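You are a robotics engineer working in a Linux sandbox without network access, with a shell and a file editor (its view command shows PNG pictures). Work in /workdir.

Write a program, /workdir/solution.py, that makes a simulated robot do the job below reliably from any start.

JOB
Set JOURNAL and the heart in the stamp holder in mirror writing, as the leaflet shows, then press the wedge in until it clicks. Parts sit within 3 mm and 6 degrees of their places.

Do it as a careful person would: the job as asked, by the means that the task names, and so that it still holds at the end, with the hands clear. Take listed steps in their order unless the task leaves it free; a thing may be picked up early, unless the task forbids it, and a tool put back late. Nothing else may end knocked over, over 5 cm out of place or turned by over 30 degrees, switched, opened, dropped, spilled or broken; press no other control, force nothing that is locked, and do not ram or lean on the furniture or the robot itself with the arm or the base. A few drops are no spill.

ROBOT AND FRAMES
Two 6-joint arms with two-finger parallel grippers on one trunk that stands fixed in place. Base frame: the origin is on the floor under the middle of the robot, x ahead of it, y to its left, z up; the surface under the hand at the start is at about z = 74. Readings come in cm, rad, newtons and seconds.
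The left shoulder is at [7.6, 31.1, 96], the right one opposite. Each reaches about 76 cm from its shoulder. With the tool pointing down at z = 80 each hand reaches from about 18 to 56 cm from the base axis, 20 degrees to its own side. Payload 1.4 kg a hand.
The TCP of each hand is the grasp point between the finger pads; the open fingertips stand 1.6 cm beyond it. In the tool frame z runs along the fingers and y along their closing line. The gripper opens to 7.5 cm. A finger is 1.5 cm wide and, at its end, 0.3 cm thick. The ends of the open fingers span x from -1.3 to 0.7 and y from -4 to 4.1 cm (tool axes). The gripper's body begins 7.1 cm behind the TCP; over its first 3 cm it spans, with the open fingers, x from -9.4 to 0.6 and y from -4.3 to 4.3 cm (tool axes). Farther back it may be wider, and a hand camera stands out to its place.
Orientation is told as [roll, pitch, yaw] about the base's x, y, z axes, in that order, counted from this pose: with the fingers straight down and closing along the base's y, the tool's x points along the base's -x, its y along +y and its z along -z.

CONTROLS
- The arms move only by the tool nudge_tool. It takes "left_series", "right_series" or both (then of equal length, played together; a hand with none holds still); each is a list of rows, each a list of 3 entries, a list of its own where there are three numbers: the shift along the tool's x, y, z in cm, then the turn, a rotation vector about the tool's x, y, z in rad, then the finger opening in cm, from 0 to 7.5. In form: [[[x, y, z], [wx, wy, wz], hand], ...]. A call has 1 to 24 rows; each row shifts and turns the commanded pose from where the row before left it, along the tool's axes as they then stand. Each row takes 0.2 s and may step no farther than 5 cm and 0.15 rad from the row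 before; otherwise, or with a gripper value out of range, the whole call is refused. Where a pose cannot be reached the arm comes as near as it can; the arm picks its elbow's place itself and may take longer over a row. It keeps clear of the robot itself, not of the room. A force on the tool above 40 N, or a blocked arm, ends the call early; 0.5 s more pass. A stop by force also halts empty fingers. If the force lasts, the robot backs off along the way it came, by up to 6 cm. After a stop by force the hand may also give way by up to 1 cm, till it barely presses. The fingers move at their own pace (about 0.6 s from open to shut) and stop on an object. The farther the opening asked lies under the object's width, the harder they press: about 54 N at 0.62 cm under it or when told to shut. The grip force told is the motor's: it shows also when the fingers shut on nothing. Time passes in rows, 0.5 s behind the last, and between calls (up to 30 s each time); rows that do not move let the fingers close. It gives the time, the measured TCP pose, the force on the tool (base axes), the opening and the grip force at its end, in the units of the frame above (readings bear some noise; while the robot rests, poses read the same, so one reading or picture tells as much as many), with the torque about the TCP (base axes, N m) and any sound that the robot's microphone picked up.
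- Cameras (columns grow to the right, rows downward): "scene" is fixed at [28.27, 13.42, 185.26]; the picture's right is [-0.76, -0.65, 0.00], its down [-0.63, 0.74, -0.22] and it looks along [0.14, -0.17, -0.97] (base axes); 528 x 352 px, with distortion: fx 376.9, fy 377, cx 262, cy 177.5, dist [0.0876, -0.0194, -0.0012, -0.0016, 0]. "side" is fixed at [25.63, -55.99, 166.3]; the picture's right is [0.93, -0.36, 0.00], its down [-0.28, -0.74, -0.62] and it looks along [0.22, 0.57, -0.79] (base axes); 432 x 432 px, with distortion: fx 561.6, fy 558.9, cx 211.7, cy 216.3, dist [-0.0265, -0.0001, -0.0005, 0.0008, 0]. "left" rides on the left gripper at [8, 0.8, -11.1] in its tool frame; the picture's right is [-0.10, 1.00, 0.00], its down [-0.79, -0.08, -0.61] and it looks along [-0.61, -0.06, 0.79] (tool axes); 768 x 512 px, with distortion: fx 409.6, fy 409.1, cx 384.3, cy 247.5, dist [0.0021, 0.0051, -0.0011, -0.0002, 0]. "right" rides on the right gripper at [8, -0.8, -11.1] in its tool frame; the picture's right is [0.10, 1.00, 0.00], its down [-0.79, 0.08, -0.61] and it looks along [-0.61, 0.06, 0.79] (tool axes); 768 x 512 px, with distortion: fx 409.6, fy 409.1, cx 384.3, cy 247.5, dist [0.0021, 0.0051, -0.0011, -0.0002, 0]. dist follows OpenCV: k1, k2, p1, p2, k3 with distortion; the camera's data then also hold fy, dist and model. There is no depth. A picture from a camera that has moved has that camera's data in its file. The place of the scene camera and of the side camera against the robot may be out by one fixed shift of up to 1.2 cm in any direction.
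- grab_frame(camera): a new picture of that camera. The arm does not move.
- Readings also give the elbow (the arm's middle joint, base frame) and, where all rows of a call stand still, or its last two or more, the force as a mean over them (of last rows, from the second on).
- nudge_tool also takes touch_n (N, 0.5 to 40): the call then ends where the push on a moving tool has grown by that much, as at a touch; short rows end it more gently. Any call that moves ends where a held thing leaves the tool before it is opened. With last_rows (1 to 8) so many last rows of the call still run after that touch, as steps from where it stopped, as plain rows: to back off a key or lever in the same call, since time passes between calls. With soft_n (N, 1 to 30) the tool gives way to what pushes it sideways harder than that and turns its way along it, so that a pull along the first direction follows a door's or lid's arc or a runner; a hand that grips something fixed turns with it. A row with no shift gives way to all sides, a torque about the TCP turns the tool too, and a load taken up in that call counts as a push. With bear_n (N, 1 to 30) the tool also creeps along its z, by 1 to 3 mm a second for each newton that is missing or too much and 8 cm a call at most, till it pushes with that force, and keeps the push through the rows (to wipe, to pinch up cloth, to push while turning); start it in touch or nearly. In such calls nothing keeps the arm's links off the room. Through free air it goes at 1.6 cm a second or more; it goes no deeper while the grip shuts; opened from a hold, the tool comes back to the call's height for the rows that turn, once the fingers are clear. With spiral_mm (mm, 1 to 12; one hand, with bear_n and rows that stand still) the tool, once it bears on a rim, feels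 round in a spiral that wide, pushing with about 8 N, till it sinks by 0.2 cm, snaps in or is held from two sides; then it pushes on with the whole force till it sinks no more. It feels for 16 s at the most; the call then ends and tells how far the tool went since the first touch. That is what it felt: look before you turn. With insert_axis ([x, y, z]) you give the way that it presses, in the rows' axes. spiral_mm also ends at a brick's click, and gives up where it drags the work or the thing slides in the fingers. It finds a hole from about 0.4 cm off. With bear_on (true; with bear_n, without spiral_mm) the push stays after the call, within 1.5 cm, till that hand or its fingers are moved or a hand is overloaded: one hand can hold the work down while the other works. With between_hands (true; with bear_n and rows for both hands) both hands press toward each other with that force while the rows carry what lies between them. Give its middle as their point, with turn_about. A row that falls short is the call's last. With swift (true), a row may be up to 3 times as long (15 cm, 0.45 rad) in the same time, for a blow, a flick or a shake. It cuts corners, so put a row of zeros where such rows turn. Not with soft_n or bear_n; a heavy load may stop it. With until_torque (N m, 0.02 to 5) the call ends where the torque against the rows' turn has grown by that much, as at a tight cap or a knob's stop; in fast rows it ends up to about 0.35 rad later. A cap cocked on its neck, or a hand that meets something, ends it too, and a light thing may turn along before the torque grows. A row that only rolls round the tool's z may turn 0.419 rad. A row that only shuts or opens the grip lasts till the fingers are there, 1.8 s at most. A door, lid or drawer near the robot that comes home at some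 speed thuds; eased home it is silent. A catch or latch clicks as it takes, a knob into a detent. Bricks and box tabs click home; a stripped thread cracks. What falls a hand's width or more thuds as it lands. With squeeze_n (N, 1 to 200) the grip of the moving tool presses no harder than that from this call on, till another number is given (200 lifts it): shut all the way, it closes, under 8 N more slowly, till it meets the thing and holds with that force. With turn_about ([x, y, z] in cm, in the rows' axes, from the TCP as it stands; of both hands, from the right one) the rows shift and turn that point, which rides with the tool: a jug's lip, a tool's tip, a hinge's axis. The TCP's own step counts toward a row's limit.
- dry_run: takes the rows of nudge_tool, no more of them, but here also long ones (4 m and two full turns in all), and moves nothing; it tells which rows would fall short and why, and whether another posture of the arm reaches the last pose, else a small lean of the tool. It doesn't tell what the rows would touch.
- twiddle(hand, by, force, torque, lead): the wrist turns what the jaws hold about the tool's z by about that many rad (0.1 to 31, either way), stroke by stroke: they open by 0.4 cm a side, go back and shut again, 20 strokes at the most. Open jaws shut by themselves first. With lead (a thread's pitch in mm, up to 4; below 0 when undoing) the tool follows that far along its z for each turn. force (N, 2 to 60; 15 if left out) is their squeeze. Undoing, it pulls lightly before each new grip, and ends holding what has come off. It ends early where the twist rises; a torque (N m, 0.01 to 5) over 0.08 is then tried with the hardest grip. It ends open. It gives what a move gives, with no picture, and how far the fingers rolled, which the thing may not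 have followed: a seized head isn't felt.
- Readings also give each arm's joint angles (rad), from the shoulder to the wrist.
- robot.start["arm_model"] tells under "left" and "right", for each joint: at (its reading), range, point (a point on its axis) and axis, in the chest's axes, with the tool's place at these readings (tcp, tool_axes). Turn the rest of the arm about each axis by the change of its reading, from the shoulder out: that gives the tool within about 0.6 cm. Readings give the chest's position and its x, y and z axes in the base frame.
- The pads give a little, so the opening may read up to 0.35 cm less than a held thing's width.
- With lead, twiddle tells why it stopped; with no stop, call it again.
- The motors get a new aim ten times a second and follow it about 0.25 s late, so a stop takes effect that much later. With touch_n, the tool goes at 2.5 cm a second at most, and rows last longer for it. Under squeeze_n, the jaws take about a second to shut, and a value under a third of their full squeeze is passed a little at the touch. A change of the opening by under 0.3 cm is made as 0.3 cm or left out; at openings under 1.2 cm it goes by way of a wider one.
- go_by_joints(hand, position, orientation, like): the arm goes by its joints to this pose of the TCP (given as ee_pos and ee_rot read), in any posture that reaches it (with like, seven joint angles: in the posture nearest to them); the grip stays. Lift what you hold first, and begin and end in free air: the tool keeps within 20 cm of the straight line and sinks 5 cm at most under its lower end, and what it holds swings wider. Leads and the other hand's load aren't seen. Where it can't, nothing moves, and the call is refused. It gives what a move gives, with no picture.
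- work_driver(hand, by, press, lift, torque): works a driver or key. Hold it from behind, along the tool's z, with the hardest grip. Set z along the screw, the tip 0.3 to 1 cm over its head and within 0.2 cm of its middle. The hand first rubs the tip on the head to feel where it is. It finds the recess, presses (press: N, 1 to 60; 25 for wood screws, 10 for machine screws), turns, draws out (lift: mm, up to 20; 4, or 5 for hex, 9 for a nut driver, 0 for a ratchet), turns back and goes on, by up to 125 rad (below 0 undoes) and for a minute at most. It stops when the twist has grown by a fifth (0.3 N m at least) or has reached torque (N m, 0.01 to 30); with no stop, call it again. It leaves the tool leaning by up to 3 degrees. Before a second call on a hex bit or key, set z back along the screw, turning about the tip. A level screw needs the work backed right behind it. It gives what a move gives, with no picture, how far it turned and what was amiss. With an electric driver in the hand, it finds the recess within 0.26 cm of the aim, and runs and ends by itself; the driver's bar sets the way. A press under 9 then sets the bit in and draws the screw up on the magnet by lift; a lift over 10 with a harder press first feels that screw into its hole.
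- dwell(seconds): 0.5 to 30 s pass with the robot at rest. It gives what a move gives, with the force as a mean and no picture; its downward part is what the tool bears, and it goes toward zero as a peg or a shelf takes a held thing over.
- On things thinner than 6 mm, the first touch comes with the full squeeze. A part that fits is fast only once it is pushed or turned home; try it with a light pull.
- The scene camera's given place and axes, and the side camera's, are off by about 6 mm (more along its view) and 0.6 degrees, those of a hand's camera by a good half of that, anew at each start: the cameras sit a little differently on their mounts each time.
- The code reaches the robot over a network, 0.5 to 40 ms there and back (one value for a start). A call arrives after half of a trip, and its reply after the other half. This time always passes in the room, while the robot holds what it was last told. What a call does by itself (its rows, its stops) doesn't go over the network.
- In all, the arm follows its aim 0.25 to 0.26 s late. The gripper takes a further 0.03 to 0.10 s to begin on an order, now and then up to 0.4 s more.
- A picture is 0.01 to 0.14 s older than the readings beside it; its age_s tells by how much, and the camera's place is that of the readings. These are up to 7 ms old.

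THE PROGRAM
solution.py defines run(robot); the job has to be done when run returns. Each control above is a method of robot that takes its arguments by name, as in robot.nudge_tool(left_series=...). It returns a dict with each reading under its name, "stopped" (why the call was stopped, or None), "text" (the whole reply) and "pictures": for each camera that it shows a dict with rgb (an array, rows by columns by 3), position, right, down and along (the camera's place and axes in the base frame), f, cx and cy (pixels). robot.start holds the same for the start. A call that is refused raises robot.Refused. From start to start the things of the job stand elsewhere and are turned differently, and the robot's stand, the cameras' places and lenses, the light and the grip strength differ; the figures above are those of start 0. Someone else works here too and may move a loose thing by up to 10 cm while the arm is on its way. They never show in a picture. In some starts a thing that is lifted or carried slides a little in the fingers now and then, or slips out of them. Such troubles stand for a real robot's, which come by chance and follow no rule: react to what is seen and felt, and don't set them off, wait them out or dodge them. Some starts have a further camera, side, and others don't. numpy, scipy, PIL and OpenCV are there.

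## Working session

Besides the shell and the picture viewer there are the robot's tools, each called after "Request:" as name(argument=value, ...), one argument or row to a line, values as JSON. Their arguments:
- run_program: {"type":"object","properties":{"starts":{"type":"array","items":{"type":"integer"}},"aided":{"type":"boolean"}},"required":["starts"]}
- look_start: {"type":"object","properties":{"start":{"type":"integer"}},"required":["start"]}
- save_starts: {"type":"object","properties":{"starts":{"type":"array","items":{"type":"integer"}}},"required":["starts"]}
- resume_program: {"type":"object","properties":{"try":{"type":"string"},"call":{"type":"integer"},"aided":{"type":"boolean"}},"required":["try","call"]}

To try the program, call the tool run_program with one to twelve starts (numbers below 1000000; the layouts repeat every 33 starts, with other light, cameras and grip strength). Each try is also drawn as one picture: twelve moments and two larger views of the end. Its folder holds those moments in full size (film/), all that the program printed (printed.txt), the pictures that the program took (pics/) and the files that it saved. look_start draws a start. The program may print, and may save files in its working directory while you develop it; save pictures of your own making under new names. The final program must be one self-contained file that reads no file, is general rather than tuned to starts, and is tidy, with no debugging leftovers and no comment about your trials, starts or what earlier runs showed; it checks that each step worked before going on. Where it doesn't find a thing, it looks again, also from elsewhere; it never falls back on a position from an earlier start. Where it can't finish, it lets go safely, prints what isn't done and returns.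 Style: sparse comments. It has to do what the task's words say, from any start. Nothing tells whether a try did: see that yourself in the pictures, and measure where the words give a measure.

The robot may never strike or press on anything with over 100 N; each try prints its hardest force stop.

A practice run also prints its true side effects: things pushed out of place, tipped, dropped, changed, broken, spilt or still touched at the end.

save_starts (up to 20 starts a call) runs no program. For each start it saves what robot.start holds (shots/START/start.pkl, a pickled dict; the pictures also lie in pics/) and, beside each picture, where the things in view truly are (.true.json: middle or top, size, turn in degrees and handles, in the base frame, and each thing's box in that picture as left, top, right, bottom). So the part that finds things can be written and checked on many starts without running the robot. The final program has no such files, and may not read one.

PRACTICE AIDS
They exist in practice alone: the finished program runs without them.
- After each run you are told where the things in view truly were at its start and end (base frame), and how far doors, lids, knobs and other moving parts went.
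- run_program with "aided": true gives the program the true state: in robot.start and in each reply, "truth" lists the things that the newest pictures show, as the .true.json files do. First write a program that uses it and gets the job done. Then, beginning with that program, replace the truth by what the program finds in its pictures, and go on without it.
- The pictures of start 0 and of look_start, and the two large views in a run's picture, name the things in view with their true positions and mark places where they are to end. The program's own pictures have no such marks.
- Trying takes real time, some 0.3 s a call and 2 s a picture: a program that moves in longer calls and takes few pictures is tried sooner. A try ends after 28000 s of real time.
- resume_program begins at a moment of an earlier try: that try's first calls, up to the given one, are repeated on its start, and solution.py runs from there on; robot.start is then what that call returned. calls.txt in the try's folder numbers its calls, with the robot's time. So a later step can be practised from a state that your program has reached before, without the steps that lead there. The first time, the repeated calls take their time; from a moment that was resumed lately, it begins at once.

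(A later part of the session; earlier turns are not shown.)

```bash
cd /workdir && ls runs | tail -15 && cat src/p5.py
```

```text
043_start153
043_start155
043_start17
043_start81
044_start156
044_start157
044_start158
044_start159
044_start160
044_start161
044_start162
044_start163
044_start164
044_start165
044_start81


class Grip:
    """A way to hold a thing: the tool's pose in the thing's frame and the jaws' openings."""

    def __init__(self, arm, tool, span, cost, turn=0.0):
        self.arm, self.tool, self.span, self.cost = arm, tool, span, cost
        self.turn = flat(0, 0, 0, turn)
        self.opening = None


def leaning(yaw, tilt, pad):
    """Tool pose with the middle of the pads at a point; a positive tilt lowers the camera."""
    return (flat(*pad, yaw) @ DOWN @ frame(turn=(0, -tilt, 0))) @ frame(-PAD)


def finger_points(opening):
    return np.array([[x, side * (opening / 2 + y), z]
                     for z, back, thick in ((TIP, -0.47, 0.28), (1.0, -1.1, 0.4), (0.3, -1.7, 0.52),
                                            (-0.6, -2.5, 0.68), (-1.7, -3.5, 1.0))
                     for x in np.linspace(back, 0.62, 5) for y in (0, thick) for side in (-1, 1)])


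class Job:
    STANDOFF = frame((-0.8, 0, -7.2))

    def __init__(self, robot):
        self.robot = robot
        self.arms = [Arm(robot, side) for side in ('left', 'right')]
        self.scene = Scene(robot, self.arms)
        self.things = self.scene.things
        self.holder, self.wedge = self.scene.holder, self.scene.wedge
        self.presses, self.locked = 0, False

    def use(self, arm):
        for other in self.arms:
            if other is not arm:
                other.park()

    def nearer(self, place):
        return min(self.arms, key=lambda arm: np.linalg.norm(arm.base[:2] - place[:2]))

    def view(self, arm, place, distance=23, roll=None):
        """Looks down on a place as steeply as the arm can."""
        point = np.append(place[:2], TRAY + 1.5)
        azimuth = np.arctan2(*(point - arm.base)[1::-1])
        ray = np.array([-0.39, 0, 0.92])
        options = []
        for yaw, lean, pitch, more in itertools.product(
                np.arange(-4, 5) * 0.4, (0, 0.2, 0.4, 0.6), (-0.2, 0, 0.2), (0, 4, 9, 15)):
            T = (frame(turn=(0, 0, azimuth)) @ frame(turn=(0, -lean, 0)) @ flat(0, 0, 0, yaw)
                 @ DOWN @ frame(turn=(0, pitch, 0)))
            T[:3, 3] = point - T[:3, :3] @ (arm.mount[:3, 3] + (distance + more) * ray)
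            if arm.leeway(T) > 0.1 and T[0, 3] > 22 and arm.lowest(T) > SAFE + 1.5:
                turn = (0.1 * np.abs(arm.solve(T) - arm.joints).max() if roll is None
                        else abs(yaw - roll))
                options.append((np.arccos(-T[2, :3] @ ray) ** 2 + 0.04 * more + 0.4 * turn, T))
        if options:
            self.use(arm)
            arm.order = arm.order if arm.held else 7.5
            arm.travel(min(options, key=lambda option: option[0])[1])
            self.scene.look(arm)

    def survey(self):
        """Looks at each tray from several sides, which also shows the arms' errors."""
        for arm in self.arms:
            arm.park()
        marks = self.scene.overview()
        dbg('marks', [(p.round(), round(a)) for p, a in marks])
        for arm in self.arms:
            small = [place for place, area in marks if area < 25 and self.nearer(place) is arm]
            half = ZONE.mean(0) + (0, arm.sign * ZONE[1, 1] / 2)
            middle = np.median(small, axis=0) if len(small) > 2 else half
            for roll in (0, 1.2 * arm.sign, -1.2 * arm.sign):
                self.view(arm, middle, 25, roll)
                known = [thing.pose[:2, 3] for thing in self.things.values()
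                         if thing is not self.holder and thing.pose is not None
                         and np.linalg.norm(thing.pose[:2, 3] - middle) < 17]
                if known:
                    middle = np.mean(known, axis=0)

    def find(self, thing):
        """Looks for a thing where it was, then at unexplained patches, then all over."""
        def places():
            if thing.pose is not None:
                yield thing.middle()[:2], 22
            for arm in self.arms:
                arm.park()
            others = [other.middle()[:2] for other in self.things.values()
                      if other is not thing and other.pose is not None]
            size = 70 if thing is self.holder else 5
            marks = sorted(self.scene.overview(), key=lambda mark: abs(np.log(mark[1] / size)))
            for place, area in marks[:20]:
                unexplained = all(np.linalg.norm(place - other) > 2.5 for other in others)
                if unexplained and size / 6 < area < size * 6:
                    yield place, 22
            for y, x in itertools.product((34, 17, 0, -17, -34), (30, 47, 64)):
                yield np.array([x, y]), 27

        for place, distance in places():
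            dbg('find', thing.name, place)
            for roll in (None, 1.2, -1.2)[:3 if distance < 25 else 1]:
                self.view(self.nearer(place), place, distance, roll)
                if self.scene.fresh(thing):
                    return
        thing.seat = None
        raise Failure(f'cannot find the {thing.name}')

    def clear(self, T, opening, thing):
        """Whether the hand at this pose stays off the table and the other things."""
        bulk = apply(T, BULK)
        if bulk[:, 2].min() < TABLE + 1.9:
            return False
        fingers = apply(T, finger_points(opening))
        for other in self.things.values():
            if other is not thing and other.pose is not None:
                low = bulk[bulk[:, 2] < apply(other.pose, other.corners)[:, 2].max() + 0.6]
                if other.gap(fingers) < 0.15 or other.gap(low) < 2.3:
                    return False
        return True

    def usable(self, grip, thing, pose):
        """Whether the grip can be made or undone with the thing at this pose."""
        T, arm = pose @ grip.tool, grip.arm
        if min(arm.leeway(P) for P in (T, raised(T, 2.5), T @ self.STANDOFF)) < 0.03:
            return None
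        for play in (1.6, 1.1, 0.7):
            if self.clear(T, grip.span + play, thing):
                return grip.span + play
        return None

    def setting_grips(self, thing):
        """Upright grips that leave the side towards the red end free of the fingers."""
        width, _, top = thing.size
        for arm, turn in itertools.product(self.arms, (0, np.pi)[:1 + (thing is self.wedge)]):
            for yaw, back in ((0, 1.2), (np.pi, 0.8)):
                back += 0.2 * (thing is self.wedge)
                tool = flat(width / 2 - back, 0, max(top - 1.0, 1.3) + TIP, yaw) @ DOWN
                yield Grip(arm, flat(0, 0, 0, turn) @ tool, DEPTH, 0.2 * (yaw == 0), turn)

    def moving_grips(self, thing):
        """Any firm grips, leaning ones too."""
        tilts = (0, 0.2, 0.35, 0.5, 0.6, 0.68, 0.74, 0.77, 0.8, 0.83)
        for arm, tilt, turn in itertools.product(self.arms, tilts, (0, np.pi)):
            if thing is self.holder:
                for x in (0, -2.5, 2.5, -5, 5, -7.2, 7.2):
                    yield Grip(arm, leaning(turn, tilt, (x, 0, 1.45)), 2 * HALF_WIDTH,
                               tilt + abs(x) / 12)
                for x in (-7.6, 7.6) if tilt > 0.45 else ():
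                    tool = leaning(turn + np.pi / 2, tilt, (x, 0, 0))
                    tip = apply(tool, (0.6, 0, TIP))
                    yield Grip(arm, displaced(tool, (0, -tip[1], RIM - 0.72 - tip[2])),
                               HALF_LENGTH - SLOT_END, tilt + 2)
            else:
                pad = (0, 0, thing.size[2] - 0.7)
                for across, span in ((0, DEPTH), (np.pi / 2, thing.size[0])):
                    yield Grip(arm, leaning(turn + across, tilt, pad), span, tilt)

    def choose(self, thing, pose, grips):
        """The usable ones of these grips, the easiest first."""
        usable = []
        for grip in grips:
            grip.opening = self.usable(grip, thing, pose)
            if grip.opening:
                leeway = grip.arm.leeway(pose @ grip.tool)
                grip.cost += max(0, 0.25 - leeway) + 0.5 * (grip.span + 1.6 - grip.opening)
                grip.cost += 0.1 * (grip.arm is not self.nearer(pose[:3, 3]))
                usable.append(grip)
        return sorted(usable, key=lambda grip: grip.cost)

    @staticmethod
    def margin(thing, pose, room):
        """How far the thing's middle line stays from all else at this pose."""
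        line = np.linspace(-1, 1, 9)[:, None] * (max(0, thing.size[0] - thing.size[1]) / 2, 0, 0)
        return read_plan(room, Scene.GRID, apply(pose, line)).min()

    def resting_places(self, thing, near):
        """Free poses on the table, those near a given place first."""
        room = self.scene.room(thing)
        spots = np.array(list(itertools.product(np.arange(25, 56, 2.0), np.arange(-42, 43, 2.0))))
        free = read_plan(room, Scene.GRID, spots)
        cost = np.linalg.norm(spots - near[:2], axis=1) - 3 * np.minimum(free, 6)
        for spot in [spots[k] for k in np.argsort(cost) if free[k] > 3.4][:120]:
            poses = [flat(*spot, TABLE, yaw) for yaw in np.arange(24) * np.pi / 12]
            yield [pose for pose in poses if self.margin(thing, pose, room) > 3.4]

    def detour(self, thing, near, onward):
        """A grip and a resting place from which the thing can be taken in a better way."""
        grips = self.choose(thing, thing.pose, self.moving_grips(thing))
        for grip in grips[:12]:
            arm, options = grip.arm, []
            roll = arm.solve(thing.pose @ grip.tool)[5]
            for poses in self.resting_places(thing, near):
                for pose in poses:
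                    then = self.usable(grip, thing, pose) and onward(pose)
                    if then:
                        leeway = min(0.45, *(g.arm.leeway(pose @ g.tool) for g in (grip, then)))
                        turn = abs(arm.solve(pose @ grip.tool)[5] - roll)
                        far = np.linalg.norm(pose[:2, 3] - near[:2])
                        options.append((then.cost - 2 * leeway + 0.05 * turn + 0.02 * far, pose))
                if len(options) > 60:
                    break
            if options:
                return grip, min(options, key=lambda option: option[0])[1]
        return None, None

    def move(self, thing, grip, goal):
        """Carries a thing to a place on the table; with no grip for it, takes a closer look."""
        if grip is None:
            for arm in self.arms:
                self.view(arm, thing.middle(), 16)
            self.find(thing)
        elif self.pick(thing, grip) and not self.put(grip.arm, goal):
            self.set_aside(grip.arm)

    def pick(self, thing, grip):
        """Takes the thing; false if it is not where it was expected or was missed."""
        arm, scene = grip.arm, self.scene
        expected = thing.pose
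        dbg('PICK', thing.name, arm.side, thing.pose[:3, 3], heading(thing.pose), 'tilt', np.arccos(-grip.tool[2, 2]), 'span', grip.span, 'at', grip.tool[:3, 3])
        self.use(arm)
        arm.order = min(7.5, grip.span + 3.2)
        arm.travel(thing.pose @ grip.tool @ self.STANDOFF)
        scene.look(arm)
        if not scene.fresh(thing):
            self.find(thing)
            return False
        moved = offset(thing.pose, expected)
        if (np.linalg.norm(moved[:3]) > 1.5 or np.linalg.norm(moved[3:]) > 0.2
                or arm.leeway(thing.pose @ grip.tool) < 0 or self.sits(thing)):
            return False
        T = thing.pose @ grip.tool
        arm.order = grip.opening
        near = T @ frame((0.3, 0, -2.3))
        arm.line(near, 1.5)
        arm.settle(near, (0.2, 0.15, 0.3))
        if not (arm.line(T, 0.7, False) and np.linalg.norm(offset(T, arm.pose())[:3]) < 0.6
                and arm.settle(T, (0.11, 0.15, 0.12), 7)):
            dbg(' blocked', (invert(T) @ arm.pose())[:3, 3])
            arm.line(T @ self.STANDOFF, 1.5)
            return False
        dbg(' at grip', (invert(T) @ arm.pose())[:3, 3])
        before = arm.pose()
        arm.fingers(0)
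        before = displaced(before, offset(arm.pose(), before) * (0.5, 0.5, 1, 0, 0, 0))
        dbg(' shut', arm.opening, (invert(T) @ arm.pose())[:3, 3])
        scene.belief.loosen(thing, thing.pose)
        if abs(arm.opening - grip.span + 0.1) > 0.3:
            arm.fingers(grip.opening)
            arm.line(T @ self.STANDOFF, 1.5)
            return False
        # The jaws centre the thing and square it; along them it stays where it was.
        slip = offset(invert(before) @ thing.pose, invert(grip.tool)) * (1, 0, 1, 0, 1, 0)
        centre = invert(before) @ T
        slip[[0, 2]] = centre[[0, 2], 3]
        arm.held, arm.grip = thing, invert(frame(slip[:3], slip[3:]) @ invert(grip.tool))
        arm.release, arm.carries, thing.seat = grip.opening, False, None
        scene.wedged &= thing is not self.wedge
        scene.look(arm)
        return True

    def lost(self, arm):
        """Notes where a thing has left the fingers, if it has."""
        if arm.held is None:
            return True
        if arm.holds():
            return False
        thing, pose = arm.held, arm.pose() @ invert(arm.grip)
        print(f'the {thing.name} slipped out of the fingers')
        self.scene.belief.loosen(thing, flat(*thing.middle(pose)[:2], TABLE, heading(pose)))
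        arm.held = None
        self.find(thing)
        return True

    def let_go(self, arm):
        thing = arm.held
        pose = arm.pose() @ invert(arm.grip)
        arm.fingers(arm.release)
        arm.held = None
        return thing, pose

    def put(self, arm, pose, slack=0.0):
        """Sets the held thing down on the table; false if it is still held."""
        dbg('PUT', arm.held.name, pose[:3, 3], heading(pose))
        arm.travel(raised(pose @ arm.grip, 2.2))
        if self.lost(arm):
            return True
        self.scene.look(arm)
        T = raised(pose @ arm.grip, 0.05)
        # A thing that has slid down in the fingers meets the table sooner.
        slack += 1.5 if arm.line(T, 0.6, False) else 0.55
        arm.settle(T, (0.3, 0.3, 0.15), 1)
        if self.lost(arm):
            return True
        dbg('  down', offset(arm.pose(), T)[:3])
        if offset(arm.pose(), T)[2] > slack:
            return False
        thing, held = self.let_go(arm)
        self.scene.belief.loosen(thing, flat(*held[:2, 3], TABLE, heading(held)))
        arm.line(arm.pose() @ frame((0, 0, -2.5)), 0.8)
        arm.order = min(7.5, arm.order + 1.6)
        arm.line(T @ self.STANDOFF, 1.5)
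        self.scene.look(arm)
        if not self.scene.fresh(thing):
            self.find(thing)
        return True

    def set_aside(self, arm):
        """Puts what the hand holds on a free part of the table."""
        thing, tried = arm.held, []
        for poses in self.resting_places(thing, arm.pose()[:3, 3]):
            pose = max(poses, key=lambda pose: arm.leeway(pose @ arm.grip), default=None)
            if (pose is not None and arm.leeway(pose @ arm.grip) > 0.2
                    and all(np.linalg.norm(pose[:2, 3] - place) > 4 for place in tried)):
                if self.put(arm, pose, 0.4 * len(tried)):
                    return
                tried.append(pose[:2, 3])
        raise Failure(f'cannot put the {thing.name} down')

    def workable(self, pose, spare):
        """Whether both hands can stand upright over the whole slot, clear of the robot."""
        ends = apply(pose, [(-SLOT_END, 0, 0), (SLOT_END, 0, 0)])[:, 0]
        across = abs(wrap(heading(pose) + np.pi / 2)) < 0.55
        return across and (ends - spare > (27.5, 25.0)).all() and all(
            arm.leeway(pose @ flat(x, 0, z, yaw) @ DOWN) > 0.12 + 0.04 * spare
            for arm, yaw in zip(self.arms, (0, np.pi))
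            for x in (-SLOT_END, SLOT_END) for z in (4, 9))

    def work_places(self):
        """The best poses for the holder, with their costs."""
        room, places = self.scene.room(self.holder), []
        turns = np.arange(-2, 3) * 0.15
        for x, y, turn in itertools.product(range(-4, 7), range(-10, 7, 2), turns):
            pose = flat(*WORK + (x, y), TABLE, turn - np.pi / 2)
            margin = self.margin(self.holder, pose, room)
            if margin > 2.4 and self.workable(pose, 0.4):
                tight = 0.6 * max(0, 3.8 - margin) + 0.25 * (not self.workable(pose, 1.5))
                places.append((0.05 * np.hypot(x, y) + abs(turn) + tight, pose))
        return sorted(places, key=lambda place: place[0])[:5]

    def bring_holder(self):
        holder = self.holder

        def direct(pose, grips):
            options, grips = [], self.choose(holder, pose, grips)[:25]
            for grip, (cost, goal) in itertools.product(grips, goals):
                if self.usable(grip, holder, goal):
                    tight = 0.3 * max(0, 0.3 - grip.arm.leeway(goal @ grip.tool))
                    options.append((grip.cost + tight + cost, grip, goal))
            return min(options, key=lambda option: option[0])[1:] if options else (None, None)

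        def onward(pose):
            return direct(pose, [grip for grip in self.moving_grips(holder) if grip.cost == 0])[0]

        for _ in range(9):
            if holder.pose is None:
                self.find(holder)
            if self.workable(holder.pose, -0.7):
                return
            goals = self.work_places()
            if not goals:
                for arm in self.arms:
                    self.view(arm, WORK, 27)
                continue
            grip, goal = direct(holder.pose, self.moving_grips(holder))
            if grip is None or grip.cost > 2:
                first = self.detour(holder, goals[0][1][:3, 3], onward)
                if grip is None or first[0] and first[0].cost < grip.cost - 1:
                    grip, goal = first
            self.move(holder, grip, goal)
        raise Failure('cannot bring the holder within reach')

    def sits(self, thing):
        if thing.seat is None or thing.home is None:
            return False
        wrong = offset(thing.seat, thing.home)
        return abs(wrong[0]) < 0.9 and np.linalg.norm(wrong[3:]) < 0.3

    def unset(self, names):
        return [name for name in names if not self.sits(self.things[name])]

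    def set_piece(self, thing):
        def direct(pose):
            goal = self.holder.pose @ thing.home
            for grip in self.choose(thing, pose, self.setting_grips(thing)):
                T = goal @ grip.turn @ grip.tool
                if min(grip.arm.leeway(raised(T, z)) for z in (0, 5)) > 0.05:
                    return grip
            return None

        for _ in range(10):
            if thing.pose is None:
                self.find(thing)
            if self.sits(thing):
                return
            self.bring_holder()
            grip = direct(thing.pose)
            if grip:
                if self.pick(thing, grip):
                    self.insert(thing, grip)
            else:
                near = 0.4 * thing.pose[:3, 3] + 0.6 * self.holder.pose[:3, 3]
                self.move(thing, *self.detour(thing, near, direct))
        raise Failure(f'cannot set the {thing.name}')

    def insert(self, thing, grip):
        """Lowers the held piece into the slot, slides it up to the others and lets go."""
        scene, holder, arm = self.scene, self.holder, grip.arm
        home = thing.home[0, 3]

        def tool(x, height):
            return holder.pose @ frame((x, 0, height)) @ grip.turn @ arm.grip

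        def standing():
            return (invert(holder.pose) @ arm.pose() @ invert(arm.grip))[:3, 3]

        def lower(x, height, pace):
            arm.line(tool(x, height), pace, False)
            dbg('  lower', height, standing() - (x, 0, height), arm.reply[arm.side + '_wrist_force'])
            return standing()[2] < height + 0.27 and arm.holds()

        for _ in range(5):
            # From here the end of the holder on the camera's side is in the picture.
            held = grip.turn @ arm.grip
            self.use(arm)
            scene.belief.nudge(holder)
            arm.travel(tool(np.sign(held[0, 0]) * 3.6 - held[0, 3], RIM + 2.6))
            if self.lost(arm):
                return
            scene.look(arm)
            dbg('INSERT', thing.name, standing(), scene.belief.vagueness(holder, arm))
            if not scene.fresh(holder) or scene.belief.vagueness(holder, arm) > 0.3:
                self.find(holder)
                continue
            if min(arm.leeway(tool(home, z)) for z in (FLOOR, RIM + 2)) < 0:
                return self.set_aside(arm)
            backs = [other.seat[0, 3] - other.size[0] / 2 for other in scene.seated()]
            front = min([SLOT_END] + backs)
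            x = over = max(front - thing.size[0] / 2 - 0.9, (front - SLOT_END) / 2)
            if thing is self.wedge:
                # It comes down beside the line and moves up to it, so it cannot catch on the heart.
                over, x = min(front - 1.3, home - 0.6), home + 0.35
            arm.line(tool(over, RIM + 2.0), 1.5)
            arm.settle(tool(over, RIM + 2.0), (0.12, 0.15, 0.3))
            if lower(over, RIM + 0.75, 0.4):
                scene.look(arm)
                dbg('  hover', standing() - (over, 0, 0))
                arm.line(tool(over, RIM + 0.58), 0.2)
                arm.line(tool(x, RIM + 0.53), 0.15)
                arm.settle(tool(x, RIM + 0.53), (0.12, 0.05, 0.3))
                dbg('  ready', standing() - (x, 0, 0))
                if any(lower(x - back, RIM - 0.5, 0.25) for back in (0, 0.2, 0.4)):
                    break
            if self.lost(arm):
                return
        else:
            raise Failure(f'the {thing.name} does not go into the slot')
        for _ in range(3 * (thing is not self.wedge)):
            arm.line(tool(home + 0.35, RIM - 0.5), 0.25, False)
            if standing()[0] > home + 0.2:
                break
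        dbg('  slid', standing() - (home, 0, 0), arm.reply[arm.side + '_wrist_force'])
        x, height = standing()[0], max(FLOOR, RIM - (arm.grip[2, 3] - TIP))
        if thing is self.wedge:
            # On its narrow foot it tips over if it is let go under strain.
            x, height = x - 0.2, height + 0.12
            arm.line(tool(x, RIM - 0.6), 0.1, False)
        lower(x, height, 0.2)
        if self.lost(arm):
            return
        self.let_go(arm)
        scene.wedged |= thing is self.wedge
        for piece in [thing] + [other for other in scene.seated() if self.sits(other)]:
            piece.seat = piece.home
            piece.pose = holder.pose @ piece.seat
        scene.belief.nudge(holder)
        arm.line(raised(arm.pose(), 3), 0.6)
        self.view(arm, holder.pose[:3, 3], 21)
        if not scene.fresh(thing):
            self.find(thing)

    def press(self):
        """Presses on the wedge with shut fingers until it clicks."""
        scene, holder = self.scene, self.holder
        middle = self.wedge.home[0, 3] - 0.06

        def tool(yaw, height, x=middle):
            return holder.pose @ flat(x, 0, height + TIP, yaw) @ DOWN @ frame((-0.06, 0, 0))

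        def aimed():
            scene.belief.nudge(holder)
            arm.travel(tool(yaw, 6.0))
            scene.look(arm)
            if not scene.fresh(holder) or scene.belief.vagueness(holder, arm) > 0.3:
                self.find(holder)
                return False
            return self.wedge.seat is not None and self.workable(holder.pose, -1)

        def ease(way):
            return min(way[0].leeway(tool(way[1], 3)), 0.3) + 0.01 * way[0].sign

        arm, yaw = max(itertools.product(self.arms, (np.pi / 2, -np.pi / 2)), key=ease)
        self.use(arm)
        arm.order, arm.clicked = 0, False
        if self.presses and aimed():
            # A wedge that leans on the holder's end cannot go in, so it is stood up.
            for height, x, pace in ((5, -8.4, 1), (2.9, -8.4, 0.6), (2.55, -8.3, 0.2),
                                    (2.55, -6.6, 0.15), (2.9, -7.3, 0.2), (5, -7.3, 0.6)):
                arm.line(tool(yaw, height, x), pace, x < -7)
                dbg('  right', apply(invert(holder.pose) @ arm.pose(), (0.06, 0, TIP)), arm.reply[arm.side + '_wrist_force'])
        if not aimed():
            return False
        arm.line(tool(yaw, 4.1), 0.6)
        arm.settle(tool(yaw, 4.1), (0.15, 0.08, 0.2))
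        arm.line(tool(yaw, 3.35), 0.3, False)
        way = -holder.pose[:3, 2]
        for force in range(8, min(49, 33 + 4 * self.presses), 4):
            ramp = range(2 if force == 8 else force - 2, force + 1, 2)
            if not arm.bear(tool(yaw, 3.2), way, ramp):
                break
            tip = apply(invert(holder.pose) @ arm.pose(), (0.06, 0, TIP))
            dbg('  press', force, tip, arm.reply[arm.side + '_wrist_force'], arm.clicked)
            if arm.clicked:
                break
            # The push has to go through the wedge's narrow foot, or the wedge tips.
            way = holder.pose[:3, :3] @ (np.clip(0.6 * (middle - 0.09 - tip[0]), -0.2, 0.2), 0, -1)
        if not arm.reply['stopped']:
            arm.bear(tool(yaw, 3.2), way, np.linspace(force - 4, 0, 6))
        arm.line(tool(yaw, 6.0), 0.7)
        self.presses += 1
        return arm.clicked

    def work(self):
        self.survey()
        for _ in range(24):
            waiting = self.unset(LINE + ['wedge'])
            if waiting:
                self.set_piece(self.things[waiting[0]])
            elif self.presses < 7:
                self.bring_holder()
                self.locked = self.press()
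            if self.locked:
                break
        self.view(self.nearer(self.holder.pose[:3, 3]), self.holder.pose[:3, 3], 20)

    def undone(self):
        steps = [f'set the {name}' for name in self.unset(LINE + ['wedge'] * (not self.locked))]
        return steps + ['press the wedge in'] * (not self.locked)

    def withdraw(self):
        for arm in self.arms:
            if arm.held:
                with contextlib.suppress(Failure):
                    self.set_aside(arm)
            arm.park()


def run(robot):
    job = Job(robot)
    try:
        job.work()
    except (Failure, robot.Refused, np.linalg.LinAlgError, cv2.error) as trouble:
        print('stopped:', trouble)
    job.withdraw()
    print('not done: ' + ', '.join(job.undone()) if job.undone() else 'done')
```

```bash
cd /workdir && grep -v -e like runs/044_start158/dbg.txt | cut -c1-220 | tail -150
```

```text
  3 marks [(array([ 19., -28.]), 108), (array([ 27., -52.]), 2), (array([ 51., -36.]), 4), (array([ 45., -34.]), 1), (array([ 52., -30.]), 3), (array([ 47., -28.]), 3), (array([ 54., -25.]), 4), (array([ 48., -23.]), 4),
  5  look left O0.9 N0.9 A0.7 E0.9 L0.8  w [-0. -0. -0.]
  7  look left N0.7 E0.7 A0.8 J0.8  w [-0.    0.04 -0.01]
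  9  look left O0.9 N0.9 A0.9 E0.8 J0.8  w [0.01 0.01 0.04]
 12    wedge 2.48 [ 44.04 -35.5   74.48]
 12  look right he0.7 R0.9 U0.9 T0.7 S0.8 we0.7  w [ 0. -0.  0.]
 14    wedge 2.39 [ 44.54 -34.35  74.06]
 14  look right he0.8 R0.8 T0.8 S0.9 we0.7  w [-0.03 -0.03 -0.01]
 16    wedge 2.81 [ 45.54 -34.93  74.32]
 16  look right he0.9 R0.9 U0.9 S0.8 T0.7 we0.9  w [-0.    0.02 -0.01]
 18 find holder [56.09 -2.7 ]
 20    holder 0.62 286 ends 19 26 True 75.71 76.19
 20  look right ho0.6  w [ 0.   -0.   -0.02]
 20 PICK holder right [56.23 -3.64 73.99] 1.45 tilt 0.50 span 3.64 at [-0.57  0.    2.28]
 22    holder 0.55 268 ends 23 23 True 76.30 76.69
 22  look right ho0.6  w [ 0.02 -0.02 -0.01]
 26  at grip [0.06 0.01 0.03]
 27  shut 3.52 [ 0.06  0.03 -0.03]
 28   hand holder 0.59 271 [ 0.01 -0.01 -0.03  0.   -0.01 -0.  ]
 28  look right   w [0. 0. 0.]
 28 PUT holder [33.  2. 74.] 0.79
 30   hand holder 0.60 271 [ 0.    0.   -0.01  0.   -0.   -0.  ]
 30  look right   w [0. 0. 0.]
 31   down [-0.16 -0.17  0.03]
 35    holder 0.56 265 ends 23 23 True 75.63 76.74
 35  look right ho0.6  w [ 0.01 -0.    0.01]
 35 PICK holder left [32.93  1.97 74.  ] 0.79 tilt 0.00 span 3.64 at [-0.1   0.    2.45]
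 38    holder 0.64 210 ends 6 23 False 49.95 55.40
 38    holder 0.77 189 ends 23 23 True 70.50 71.01
 38  look left ho0.8  w [-0.    0.    0.02]
 38 PICK holder left [31.74  0.31 74.01] 0.80 tilt 0.00 span 3.64 at [-0.1   0.    2.45]
 40    holder 0.50 273 ends 0 23 False 42.77 29.48
 40    holder 0.77 195 ends 22 23 True 67.16 48.25
 40  look left ho0.8  w [ 0.   -0.   -0.03]
 40 PICK holder left [31.43 -5.23 73.99] 0.83 tilt 0.00 span 3.64 at [-0.1   0.    2.45]
 42    holder 0.74 250 ends 23 23 True 75.39 75.48
 42  look left ho0.7  w [ 0.   -0.    0.04]
 44  at grip [ 0.    0.08 -0.05]
 45  shut 3.55 [-0.05  0.08 -0.06]
 46   hand holder 0.60 246 [ 0.12 -0.   -0.23  0.    0.02  0.  ]
 46  look left   w [0. 0. 0.]
 46 PUT holder [30.5  0.  74. ] -1.57
 49   hand holder 0.61 243 [ 0.01  0.    0.02 -0.   -0.   -0.  ]
 49  look left   w [0. 0. 0.]
 51   down [-0.05 -0.18  0.21]
 55    holder 0.83 258 ends 23 23 True 74.71 75.17
 55  look left ho0.8  w [0.   0.   0.04]
 55 PICK J left [49.37 17.49 74.4 ] -1.83 tilt 0.00 span 1.80 at [-0.6   0.    3.19]
 57  look left O0.9 J0.9  w [ 0.01  0.01 -0.01]
 59  at grip [-0.01 -0.02 -0.09]
 60  shut 1.69 [-0.01 -0.02 -0.12]
 61   hand J 0.33 24 [-0.04  0.01 -0.01 -0.   -0.02  0.  ]
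 61  look left O1.0 E0.8 N1.0  w [ 0.02  0.   -0.02]
 63   hand J 0.64 25 [-0.04 -0.   -0.01  0.   -0.02 -0.  ]
 63    holder 0.83 210 ends 40 42 True 71.54 57.51
 63  look left ho0.8  w [-0.   -0.    0.02]
 63 INSERT J [-2.63 -0.12  4.5 ] 0.06
 66   lower 2.85 [-0.03 -0.06 -0.07] [0.5, -0.3, 0.0]
 67   hand J 0.56 25 [-0.  0. -0.  0.  0. -0.]
 67    holder 0.86 132 ends 0 0 True 60.68 59.67
 67  look left ho0.9  w [-0.    0.02  0.02]
 67   hover [0.01 0.1  2.72]
 69   ready [-0.05  0.01  2.66]
 70   lower 1.60 [-0.11  0.01  0.  ] [-1.6, 0.6, 0.3]
 71   slid [0.25 0.02 1.51] [-0.1, 2.5, 0.0]
 72   lower 1.00 [0.16 0.09 0.54] [4.3, -7.8, 1.2]
 76    holder 0.69 262 ends 11 11 True 75.45 76.63
 76  look left ho0.7  w [-0.   -0.    0.02]
 76 find J [30.87 -6.39]
 79    holder 0.77 317 ends 34 34 True 56.44 68.16
 79  look right ho0.8 O0.9 J@6.43,0.03 w [-0.    0.    0.01]
 79 PICK holder right [30.3  -3.73 74.03] -1.57 tilt 0.00 span 3.64 at [ 0.1  -0.    2.45]
 81    holder 0.69 253 ends 23 23 True 72.72 73.35
 81  look right ho0.7  w [0.04 0.02 0.01]
 84  at grip [ 0.03 -0.08 -0.01]
 85  shut 3.52 [-0.06 -0.01 -0.03]
 86   hand holder 0.47 236 [-0.04 -0.   -0.04 -0.   -0.    0.  ]
 86  look right   w [0. 0. 0.]
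 86 PUT holder [30.5  0.  74. ] -1.57
 88   hand holder 0.51 237 [-0.01  0.   -0.   -0.    0.   -0.  ]
 88  look right   w [0. 0. 0.]
 89   down [-0.03  0.04  0.05]
 93    holder 0.66 249 ends 22 23 True 73.01 72.80
 93  look right ho0.7  w [-0.    0.    0.01]
 93 PICK O left [42.87 15.56 74.4 ] -1.82 tilt 0.00 span 1.80 at [-0.34  0.    3.19]
 96    holder 0.47 96 ends 14 28 True 24.32 28.71
 96  look left O0.9  w [-0.    0.   -0.01]
 96 PICK O left [43.32 18.91 74.4 ] -1.85 tilt 0.00 span 1.80 at [-0.34  0.    3.19]
 98    holder 0.41 34 ends 0 0 True 24.80 22.08
 98  look left O1.0  w [ 0.    0.01 -0.  ]
100  at grip [-0.05  0.01  0.05]
101  shut 1.69 [-0.05  0.    0.08]
102   hand O 0.47 34 [-0.07  0.02 -0.04  0.   -0.01  0.  ]
102  look left N0.8  w [ 0.01  0.01 -0.01]
104   hand O 0.59 34 [-0.02  0.02 -0.    0.   -0.01 -0.  ]
104    holder 0.71 174 ends 6 6 True 63.12 68.78
104  look left ho0.7  w [-0. -0.  0.]
104 INSERT O [-3.3  -0.53  4.6 ] 0.46
104 find holder [30.78  0.  ]
106   hand O 0.59 34 [-0. -0. -0.  0. -0. -0.]
106    holder 0.81 214 ends 10 10 True 64.87 68.59
106  look left ho0.8  w [0.   0.01 0.01]
108   hand O 0.65 34 [ 0.01 -0.01  0.    0.    0.   -0.  ]
108    holder 0.85 155 ends 7 8 True 60.49 65.34
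108  look left ho0.8  w [-0.    0.    0.01]
108 INSERT O [-3.18  0.08  4.7 ] 0.59
108 find holder [30.69  0.16]
110   hand O 0.59 34 [-0.01  0.01 -0.    0.   -0.   -0.  ]
110    holder 0.81 218 ends 11 11 True 64.81 70.52
110  look left ho0.8  w [-0.01 -0.01  0.01]
112   hand O 0.71 34 [ 0.01 -0.    0.    0.    0.   -0.  ]
112    holder 0.79 165 ends 7 13 True 60.10 65.18
112  look left ho0.8  w [-0.  0.  0.]
112 INSERT O [-3.13  0.04  4.61] 0.69
112 find holder [30.68  0.37]
114   hand O 0.56 34 [-0.01  0.   -0.    0.   -0.   -0.  ]
114    holder 0.82 222 ends 11 11 True 65.37 70.74
114  look left ho0.8  w [-0.01 -0.01  0.01]
116   hand O 0.71 34 [ 0.01 -0.01  0.    0.    0.   -0.  ]
116    holder 0.81 160 ends 8 8 True 61.03 65.47
116  look left ho0.8  w [-0.  0.  0.]
116 INSERT O [-3.3   0.    4.71] 0.76
116 find holder [30.62  0.64]
118   hand O 0.59 34 [-0.01  0.   -0.    0.   -0.   -0.  ]
118    holder 0.81 224 ends 11 11 True 65.23 69.62
118  look left ho0.8  w [-0.01 -0.02  0.  ]
120   hand O 0.77 35 [ 0.01 -0.    0.    0.    0.   -0.  ]
120    holder 0.83 153 ends 8 8 True 60.88 64.83
120  look left ho0.8  w [-0.  0.  0.]
120 INSERT O [-3.05  0.15  4.69] 0.81
120 find holder [30.62  0.89]
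122   hand O 0.57 35 [-0.01  0.   -0.    0.   -0.   -0.  ]
122    holder 0.81 228 ends 11 11 True 66.67 69.45
122  look left ho0.8  w [-0.01 -0.01  0.  ]
122 PUT O [39.  0. 74.] -2.09
124   hand O 0.64 33 [-0.  0. -0.  0. -0. -0.]
124    holder 0.68 245 ends 10 10 True 59.86 62.21
124  look left ho0.7  w [0.   0.01 0.01]
125   down [ 0.1 -0.   0.1]
129    holder 0.69 273 ends 26 26 True 59.41 62.23
129  look left ho0.7 O1.0 U0.9  w [-0.01  0.    0.  ]
```

```bash
cd /workdir && cat src/p4.py; ls runs/044_start158 runs/044_start158/pics | head -80
```

```text
class Scene:
    """What the cameras have shown: the things, the free table and the arms' errors."""
    GRID = 2

    def __init__(self, robot, arms):
        self.robot, self.reader = robot, Reader()
        self.things = make_things()
        self.holder, self.wedge = self.things['holder'], self.things['wedge']
        self.belief = Belief(arms, list(self.things.values()))
        self.free = np.zeros(((ZONE[1] - ZONE[0]) * self.GRID).astype(int)[::-1], np.float32)
        self.clock, self.wedged = 0, False

    def fresh(self, thing):
        return thing.seen == self.clock

    def note_free(self, picture, weight, reach):
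        rows, columns = np.indices(self.free.shape) / self.GRID
        x, y = ZONE[0] - picture.pose[:2, 3]
        shown = picture.plan(~picture.covered, TABLE, self.GRID) > 0.99
        shown &= np.hypot(columns + x, rows + y) < reach
        blue = picture.plan(blur(picture.blue, 1.5), TABLE, self.GRID)
        self.free += weight * shown * (blue - self.free)

    def overview(self):
        """Places and areas of the brown and dark patches that the fixed camera shows."""
        picture = Picture(self.robot.grab_frame(camera='scene')['pictures']['scene'])
        self.note_free(picture, 0.9, 200)
        dark = picture.light < -1.0
        marks = picture.plan((picture.warmth > 0.55) | dark, TRAY + 1.5, 4) > 0.5
        return [(place, area) for place, area in blobs(marks, 4)
                if 0.8 < area < 130 and place[0] < ZONE[1, 0] - 3]

    def look(self, arm):
        self.clock += 1
        self.belief.age(arm)
        picture = arm.picture()
        slopes = self.belief.slopes(arm, arm.errors)
        if arm.held:
            self.inspect(arm, picture)

        def attempt(guess):
            return Fit(picture, guess, self.belief.doubt(arm, slopes, guess[:3, 3]))

        def learn(fits):
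            sightings = []
            for thing, fit in fits.items():
                if fit:
                    pose, noise = fit.measurement(thing)
                    sightings.append((thing, invert(arm.pose()) @ pose, noise, fit.resting()))
            for thing in self.belief.update(arm, sightings):
                thing.seen, thing.seat = self.clock, None
            picture.pose = arm.pose() @ arm.mount
            self.note.update(fits)  #D

        self.note = {}  #D
        if arm.held is not self.holder:
            learn({self.holder: self.find_holder(picture, attempt)})
        fits = self.find_blocks(picture, attempt, arm)
        if self.wedged and self.fresh(self.holder):
            self.check_wedge(picture)
        if arm.held is not self.wedge and self.wedge.seat is None:
            fits[self.wedge] = self.find_wedge(picture, attempt)
        learn(fits)
        self.wedged &= self.wedge.seat is not None or not self.fresh(self.wedge)
        for thing in self.seated():
            thing.pose = self.holder.pose @ thing.seat
        dbg(' look', arm.side, ' '.join(f'{t.name[:2]}{f.quality:.1f}' for t, f in self.note.items() if f), ' '.join(f'{t.name}@{t.seat[0, 3]:.2f},{t.seat[1, 3]:.2f}' for t in self.seated() if self.fresh(t)), 'w', arm.errors[9:12])
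        self.note_free(picture, 0.5, min(32, 2 * (picture.pose[2, 3] - TABLE)))
        return picture

    def room(self, moved):
        """Distance of each table cell from whatever is in the way of the thing that is moved."""
        free = np.uint8(self.free > 0.5)
        free = cv2.morphologyEx(free, cv2.MORPH_CLOSE, np.ones((3, 3), np.uint8))
        for thing in sorted(self.things.values(), key=lambda thing: thing is not moved):
            if thing.pose is not None and thing.seat is None:
                cells = (apply(thing.pose, thing.corners)[:, :2] - ZONE[0]) * self.GRID
                hull = cv2.convexHull(cells.round().astype(np.int32))
                cv2.fillConvexPoly(free, hull, int(thing is moved))
                if thing is moved:
                    cv2.polylines(free, [hull], True, 1, 3 * self.GRID)
        free[:, 0] = free[:, -1] = free[0] = free[-1] = 0
        return cv2.distanceTransform(free, cv2.DIST_L2, 5) / self.GRID

    def seated(self):
        return [thing for thing in self.things.values() if thing.seat is not None]

    def inspect(self, arm, picture):
        """Measures how the held thing sits in the fingers and hides it from other searches."""
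        thing, tool = arm.held, arm.pose()
        pose, axis = tool @ invert(arm.grip), tool[:3, 1]
        # The jaws let it shift in their plane and swing about their closing line.
        swing = np.r_[np.cross(axis, pose[:3, 3] - apply(tool, PAD)), axis]
        play = 0.003 ** 2 * np.eye(6) + 0.04 ** 2 * np.outer(swing, swing)
        play[:3, :3] += 0.02 ** 2 * np.outer(axis, axis)
        if thing is self.holder or pose[2, 2] < 0.7:
            play[:3, :3] += 0.1 ** 2 * (np.eye(3) - np.outer(axis, axis))
            drops = np.arange(0, 1.5 if arm.carries else 0.1, 0.2)
            fits = [Fit(picture, displaced(raised(pose, -drop), turn * swing), play)
                    .edges(thing, (6, 3, 2)) for drop in drops for turn in (0, -0.08, 0.08)]
            enough, bonus = 0.4, 0.2
        else:
            across = np.cross(axis, thing.middle(pose) - picture.pose[:3, 3])
            slide = np.array([0, 0, -1]) if arm.carries else across / np.linalg.norm(across)
            shifts = np.arange(-0.21 if arm.carries else -0.69, 0.7, 0.03)
            scores = [max(picture.likeness(thing, displaced(pose, shift * slide + aside * axis))
                          for aside in (-0.05, 0, 0.05)) for shift in shifts]
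            shift = shifts[np.argmax(scores)]
            dbg('  like', max(scores), shift, scores[np.abs(shifts).argmin()])
            if max(scores) > max(0.55, scores[np.abs(shifts).argmin()] + 0.1 * arm.carries):
                pose = displaced(pose, shift * slide)
            fit = Fit(picture, pose, play)
            fits = [fit.moved(displaced(pose, turn * swing)).edges(thing, (3, 2, 2))
                    for turn in (0, -0.1, 0.1)]
            enough, bonus = 0.55, 0.3 if arm.carries else 0.12
        fit = max(fits, key=lambda fit: fit.quality + bonus * (fit is fits[0]))
        dbg('  hand', thing.name, fit.quality, fit.count, offset(invert(tool) @ fit.pose, invert(arm.grip)))
        arm.grip = invert(fit.pose if fit.quality > enough else pose) @ tool
        arm.carries = True
        picture.cover(apply(tool @ invert(arm.grip), thing.corners), 2)

    def find_holder(self, picture, attempt):
        holder = self.holder
        cool = np.float32(200 * np.clip(0.7 - picture.warmth, 0, 0.5))
        around = np.array([[x / 5, y / 5, 0] for x in range(-15, 16) for y in range(-15, 16)])

        def guesses():
            if holder.pose is not None:
                yield holder.pose
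            yield from spot_holder(picture)

        def inside(pose):
            return [(thing, pose @ thing.seat) for thing in self.seated()]

        def ends(fit):
            return fit.agree[np.abs(fit.along @ fit.pose[:3, 1]) > 1]

        def red(fit, places):
            spots = apply(fit.pose, [[x, y, RIM] for x in places for y in (-0.6, 0, 0.6)])
            return picture.pixels(picture.red, spots[fit.visible(spots, inside(fit.pose), 0.35)])

        def best(fit, poses, weight):
            fits = [fit.moved(pose).edges(holder, (3, 2, 2), inside(pose)) for pose in poses]
            return max(fits, key=lambda fit: fit.agree.sum() / (fit.count + 10)
                       + 0.15 * np.sum(2 * ends(fit) - 1) / (len(ends(fit)) + 10)
                       - 0.02 * (red(fit, (8.35, 8.55)).sum() + np.sum(~red(fit, (8.0,))))
                       + weight * fit.contrast(holder, cool, [(0, 0, 0)])[0])

        for guess in guesses():
            fit = attempt(guess)
            contrast = fit.contrast(holder, cool, around) - 2 * np.linalg.norm(around, axis=1)
            if contrast.max() < 22:
                continue
            near = displaced(guess, around[contrast.argmax()])
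            rough = fit.moved(near).outline(holder, cool, (9, 4), inside(near)).pose
            fit = best(fit, [guess] + [pose @ frame((0, y, 0)) for pose in (near, rough)
                                       for y in (0, -0.3, 0.3)], 0.01)
            level = fit.resting()
            fit = best(fit, [fit.pose] + [level @ frame((x / 5, 0, 0)) for x in range(-4, 5)], 0)
            edge, patch = ends(fit), red(fit, (7.5, 7.9))
            if len(edge) < 14:
                fit.blind = fit.pose[:3, 0] * (3, 3, 0)
            fit.shade = fit.contrast(holder, cool, [(0, 0, 0)])[0]  #D
            if fit.count > 10: dbg('   holder', fit.quality, fit.count, 'ends', edge.sum(), len(edge), len(patch) < 3 or patch.mean() > 0.4, contrast.max(), fit.shade)  #D
            if (fit.quality > 0.5 and fit.count > 35 and (len(patch) < 3 or patch.mean() > 0.4)
                    and (len(edge) < 14 or edge.mean() > 0.5)):
                return fit
        return None

    def tray_heading(self, place, poses):
        """The way that the blocks around a place are turned."""
        near = [(np.linalg.norm(T[:2, 3] - place), heading(T)) for T in poses if T[2, 2] > 0.9]
        near = [np.exp(1j * yaw) / (4 + gap) for gap, yaw in near if gap < 14]
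        return np.angle(sum(near)) if near else None

    def support(self, picture, place):
        """Height of what a thing at this place stands on."""
        turns = np.linspace(0, 2 * np.pi, 24, endpoint=False)
        around = np.c_[place + 2.2 * np.c_[np.cos(turns), np.sin(turns)], np.full(24, TABLE)]
        return TABLE if picture.share(picture.blue, around) > 0.4 else TRAY

    def find_blocks(self, picture, attempt, arm):
        """Fits of the blocks that stand loose; those in the holder get their seats."""
        holder, eye, height = self.holder, picture.pose[:3, 3], TRAY + FACE
        located = self.fresh(holder) and self.belief.vagueness(holder, arm) < 0.25
        faces = self.reader.read(picture, height)
        plain = [flat(*place, 0, yaw) for name, place, yaw, _ in faces if name not in 'ONS']
        fits = {}
        for name, place, yaw, likeness in faces:
            thing, ray = self.things[name], np.append(place, height) - eye
            if thing is arm.held or (thing.seat is not None and not located):
                continue
            if name in 'ONS':
                known = thing.pose is not None and thing.pose[2, 2] > 0.9
                usual = heading(thing.pose) if known else self.tray_heading(place, plain)
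                if usual is None:
                    continue
                yaw += np.pi * (abs(wrap(yaw - usual)) > np.pi / 2)
            if located:
                origin, way = apply(invert(holder.pose), eye), ray @ holder.pose[:3, :3]
                x, y, _ = origin + way * (FLOOR + FACE - origin[2]) / way[2]
                if abs(x) < SLOT_END and abs(y) < HALF_WIDTH:
                    taken = [other.seat[0, 3] for other in self.seated() if other is not thing]
                    if all(abs(x - there) > 0.7 for there in taken):
                        thing.seat = flat(x, y, FLOOR, yaw - heading(holder.pose))
                        thing.seen = self.clock
                    continue
            if thing.seat is not None and likeness < 0.86:
                continue
            foot = self.support(picture, place)
            place = (eye + ray * (foot + FACE - eye[2]) / ray[2])[:2]
            fit = attempt(flat(*place, foot, yaw)).edges(thing, (3, 2, 2))
            if fit.quality > 0.5 and fit.count > 25:
                fits[thing] = fit
        return fits

    def check_wedge(self, picture):
        """Looks whether the wedge's grey top is where it was set."""
        wedge, eye = self.wedge, picture.pose[:3, 3]
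        top = [[x, y, 2.2] for x in (-0.35, 0, 0.35) for y in (-0.5, 0, 0.5)]
        top = apply(self.holder.pose @ wedge.home, top)
        shown = picture.shows(top)
        for other in self.seated():
            if other is not wedge:
                shown &= ~hidden(top, eye, other, self.holder.pose @ other.seat, 0.25)
        ray = eye - top[4]
        if shown.sum() > 5 and ray[2] > 0.6 * np.linalg.norm(ray):
            grey = picture.share((picture.warmth < 0.55) & (picture.light < -0.3), top[shown])
            dbg('   wedge top', grey)
            wedge.seat, wedge.seen = (wedge.home, self.clock) if grey > 0.5 else (None, wedge.seen)

    def find_wedge(self, picture, attempt):
        wedge = self.wedge
        bright = np.float32(150 * np.exp(np.minimum(picture.light, 0.2)))
        guesses = [flat(*place, self.support(picture, place), yaw)
                   for place in spot_wedge(picture) for yaw in np.arange(6) * np.pi / 6]
        if wedge.pose is not None:
            guesses.append(wedge.pose)
        best, top = None, 1.95
        for guess in guesses:
            rough = attempt(guess).outline(wedge, bright, (6, 3, 2, 2))
            if rough.quality > 0.45 and rough.count > 25:
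                fit = rough.moved(rough.pose).edges(wedge, (2, 2))
                score = (rough.quality + fit.quality + picture.likeness(wedge, fit.pose)
                         - 0.01 * fit.strain())
                if score > top:
                    best, top = fit, score
        if best and wedge.pose is not None and best.pose[:2, 0] @ wedge.pose[:2, 0] < 0:
            best.pose, best.guess = (T @ flat(0, 0, 0, np.pi) for T in (best.pose, best.guess))
        if best: dbg('   wedge', top, best.pose[:3, 3])  #D
        return best
runs/044_start158:
calls.txt
dbg.txt
film
film.png
log.pkl
pics
printed.txt
snap.pkl
solution.py

runs/044_start158/pics:
000_left.json
000_left.png
000_right.json
000_right.png
000_scene.json
000_scene.png
000_side.json
000_side.png
003_scene.json
003_scene.png
005_left.json
005_left.png
008_left.json
008_left.png
011_left.json
011_left.png
015_right.json
015_right.png
017_right.json
017_right.png
020_right.json
020_right.png
022_scene.json
022_scene.png
024_right.json
024_right.png
027_right.json
027_right.png
034_right.json
034_right.png
037_right.json
037_right.png
043_right.json
043_right.png
048_left.json
048_left.png
050_left.json
050_left.png
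052_left.json
052_left.png
057_left.json
057_left.png
061_left.json
061_left.png
068_left.json
068_left.png
071_left.json
071_left.png
075_left.json
075_left.png
078_left.json
078_left.png
082_left.json
082_left.png
093_left.json
093_left.png
097_right.json
097_right.png
100_right.json
100_right.png
105_right.json
105_right.png
108_right.json
108_right.png
113_right.json
113_right.png
117_left.json
117_left.png
```

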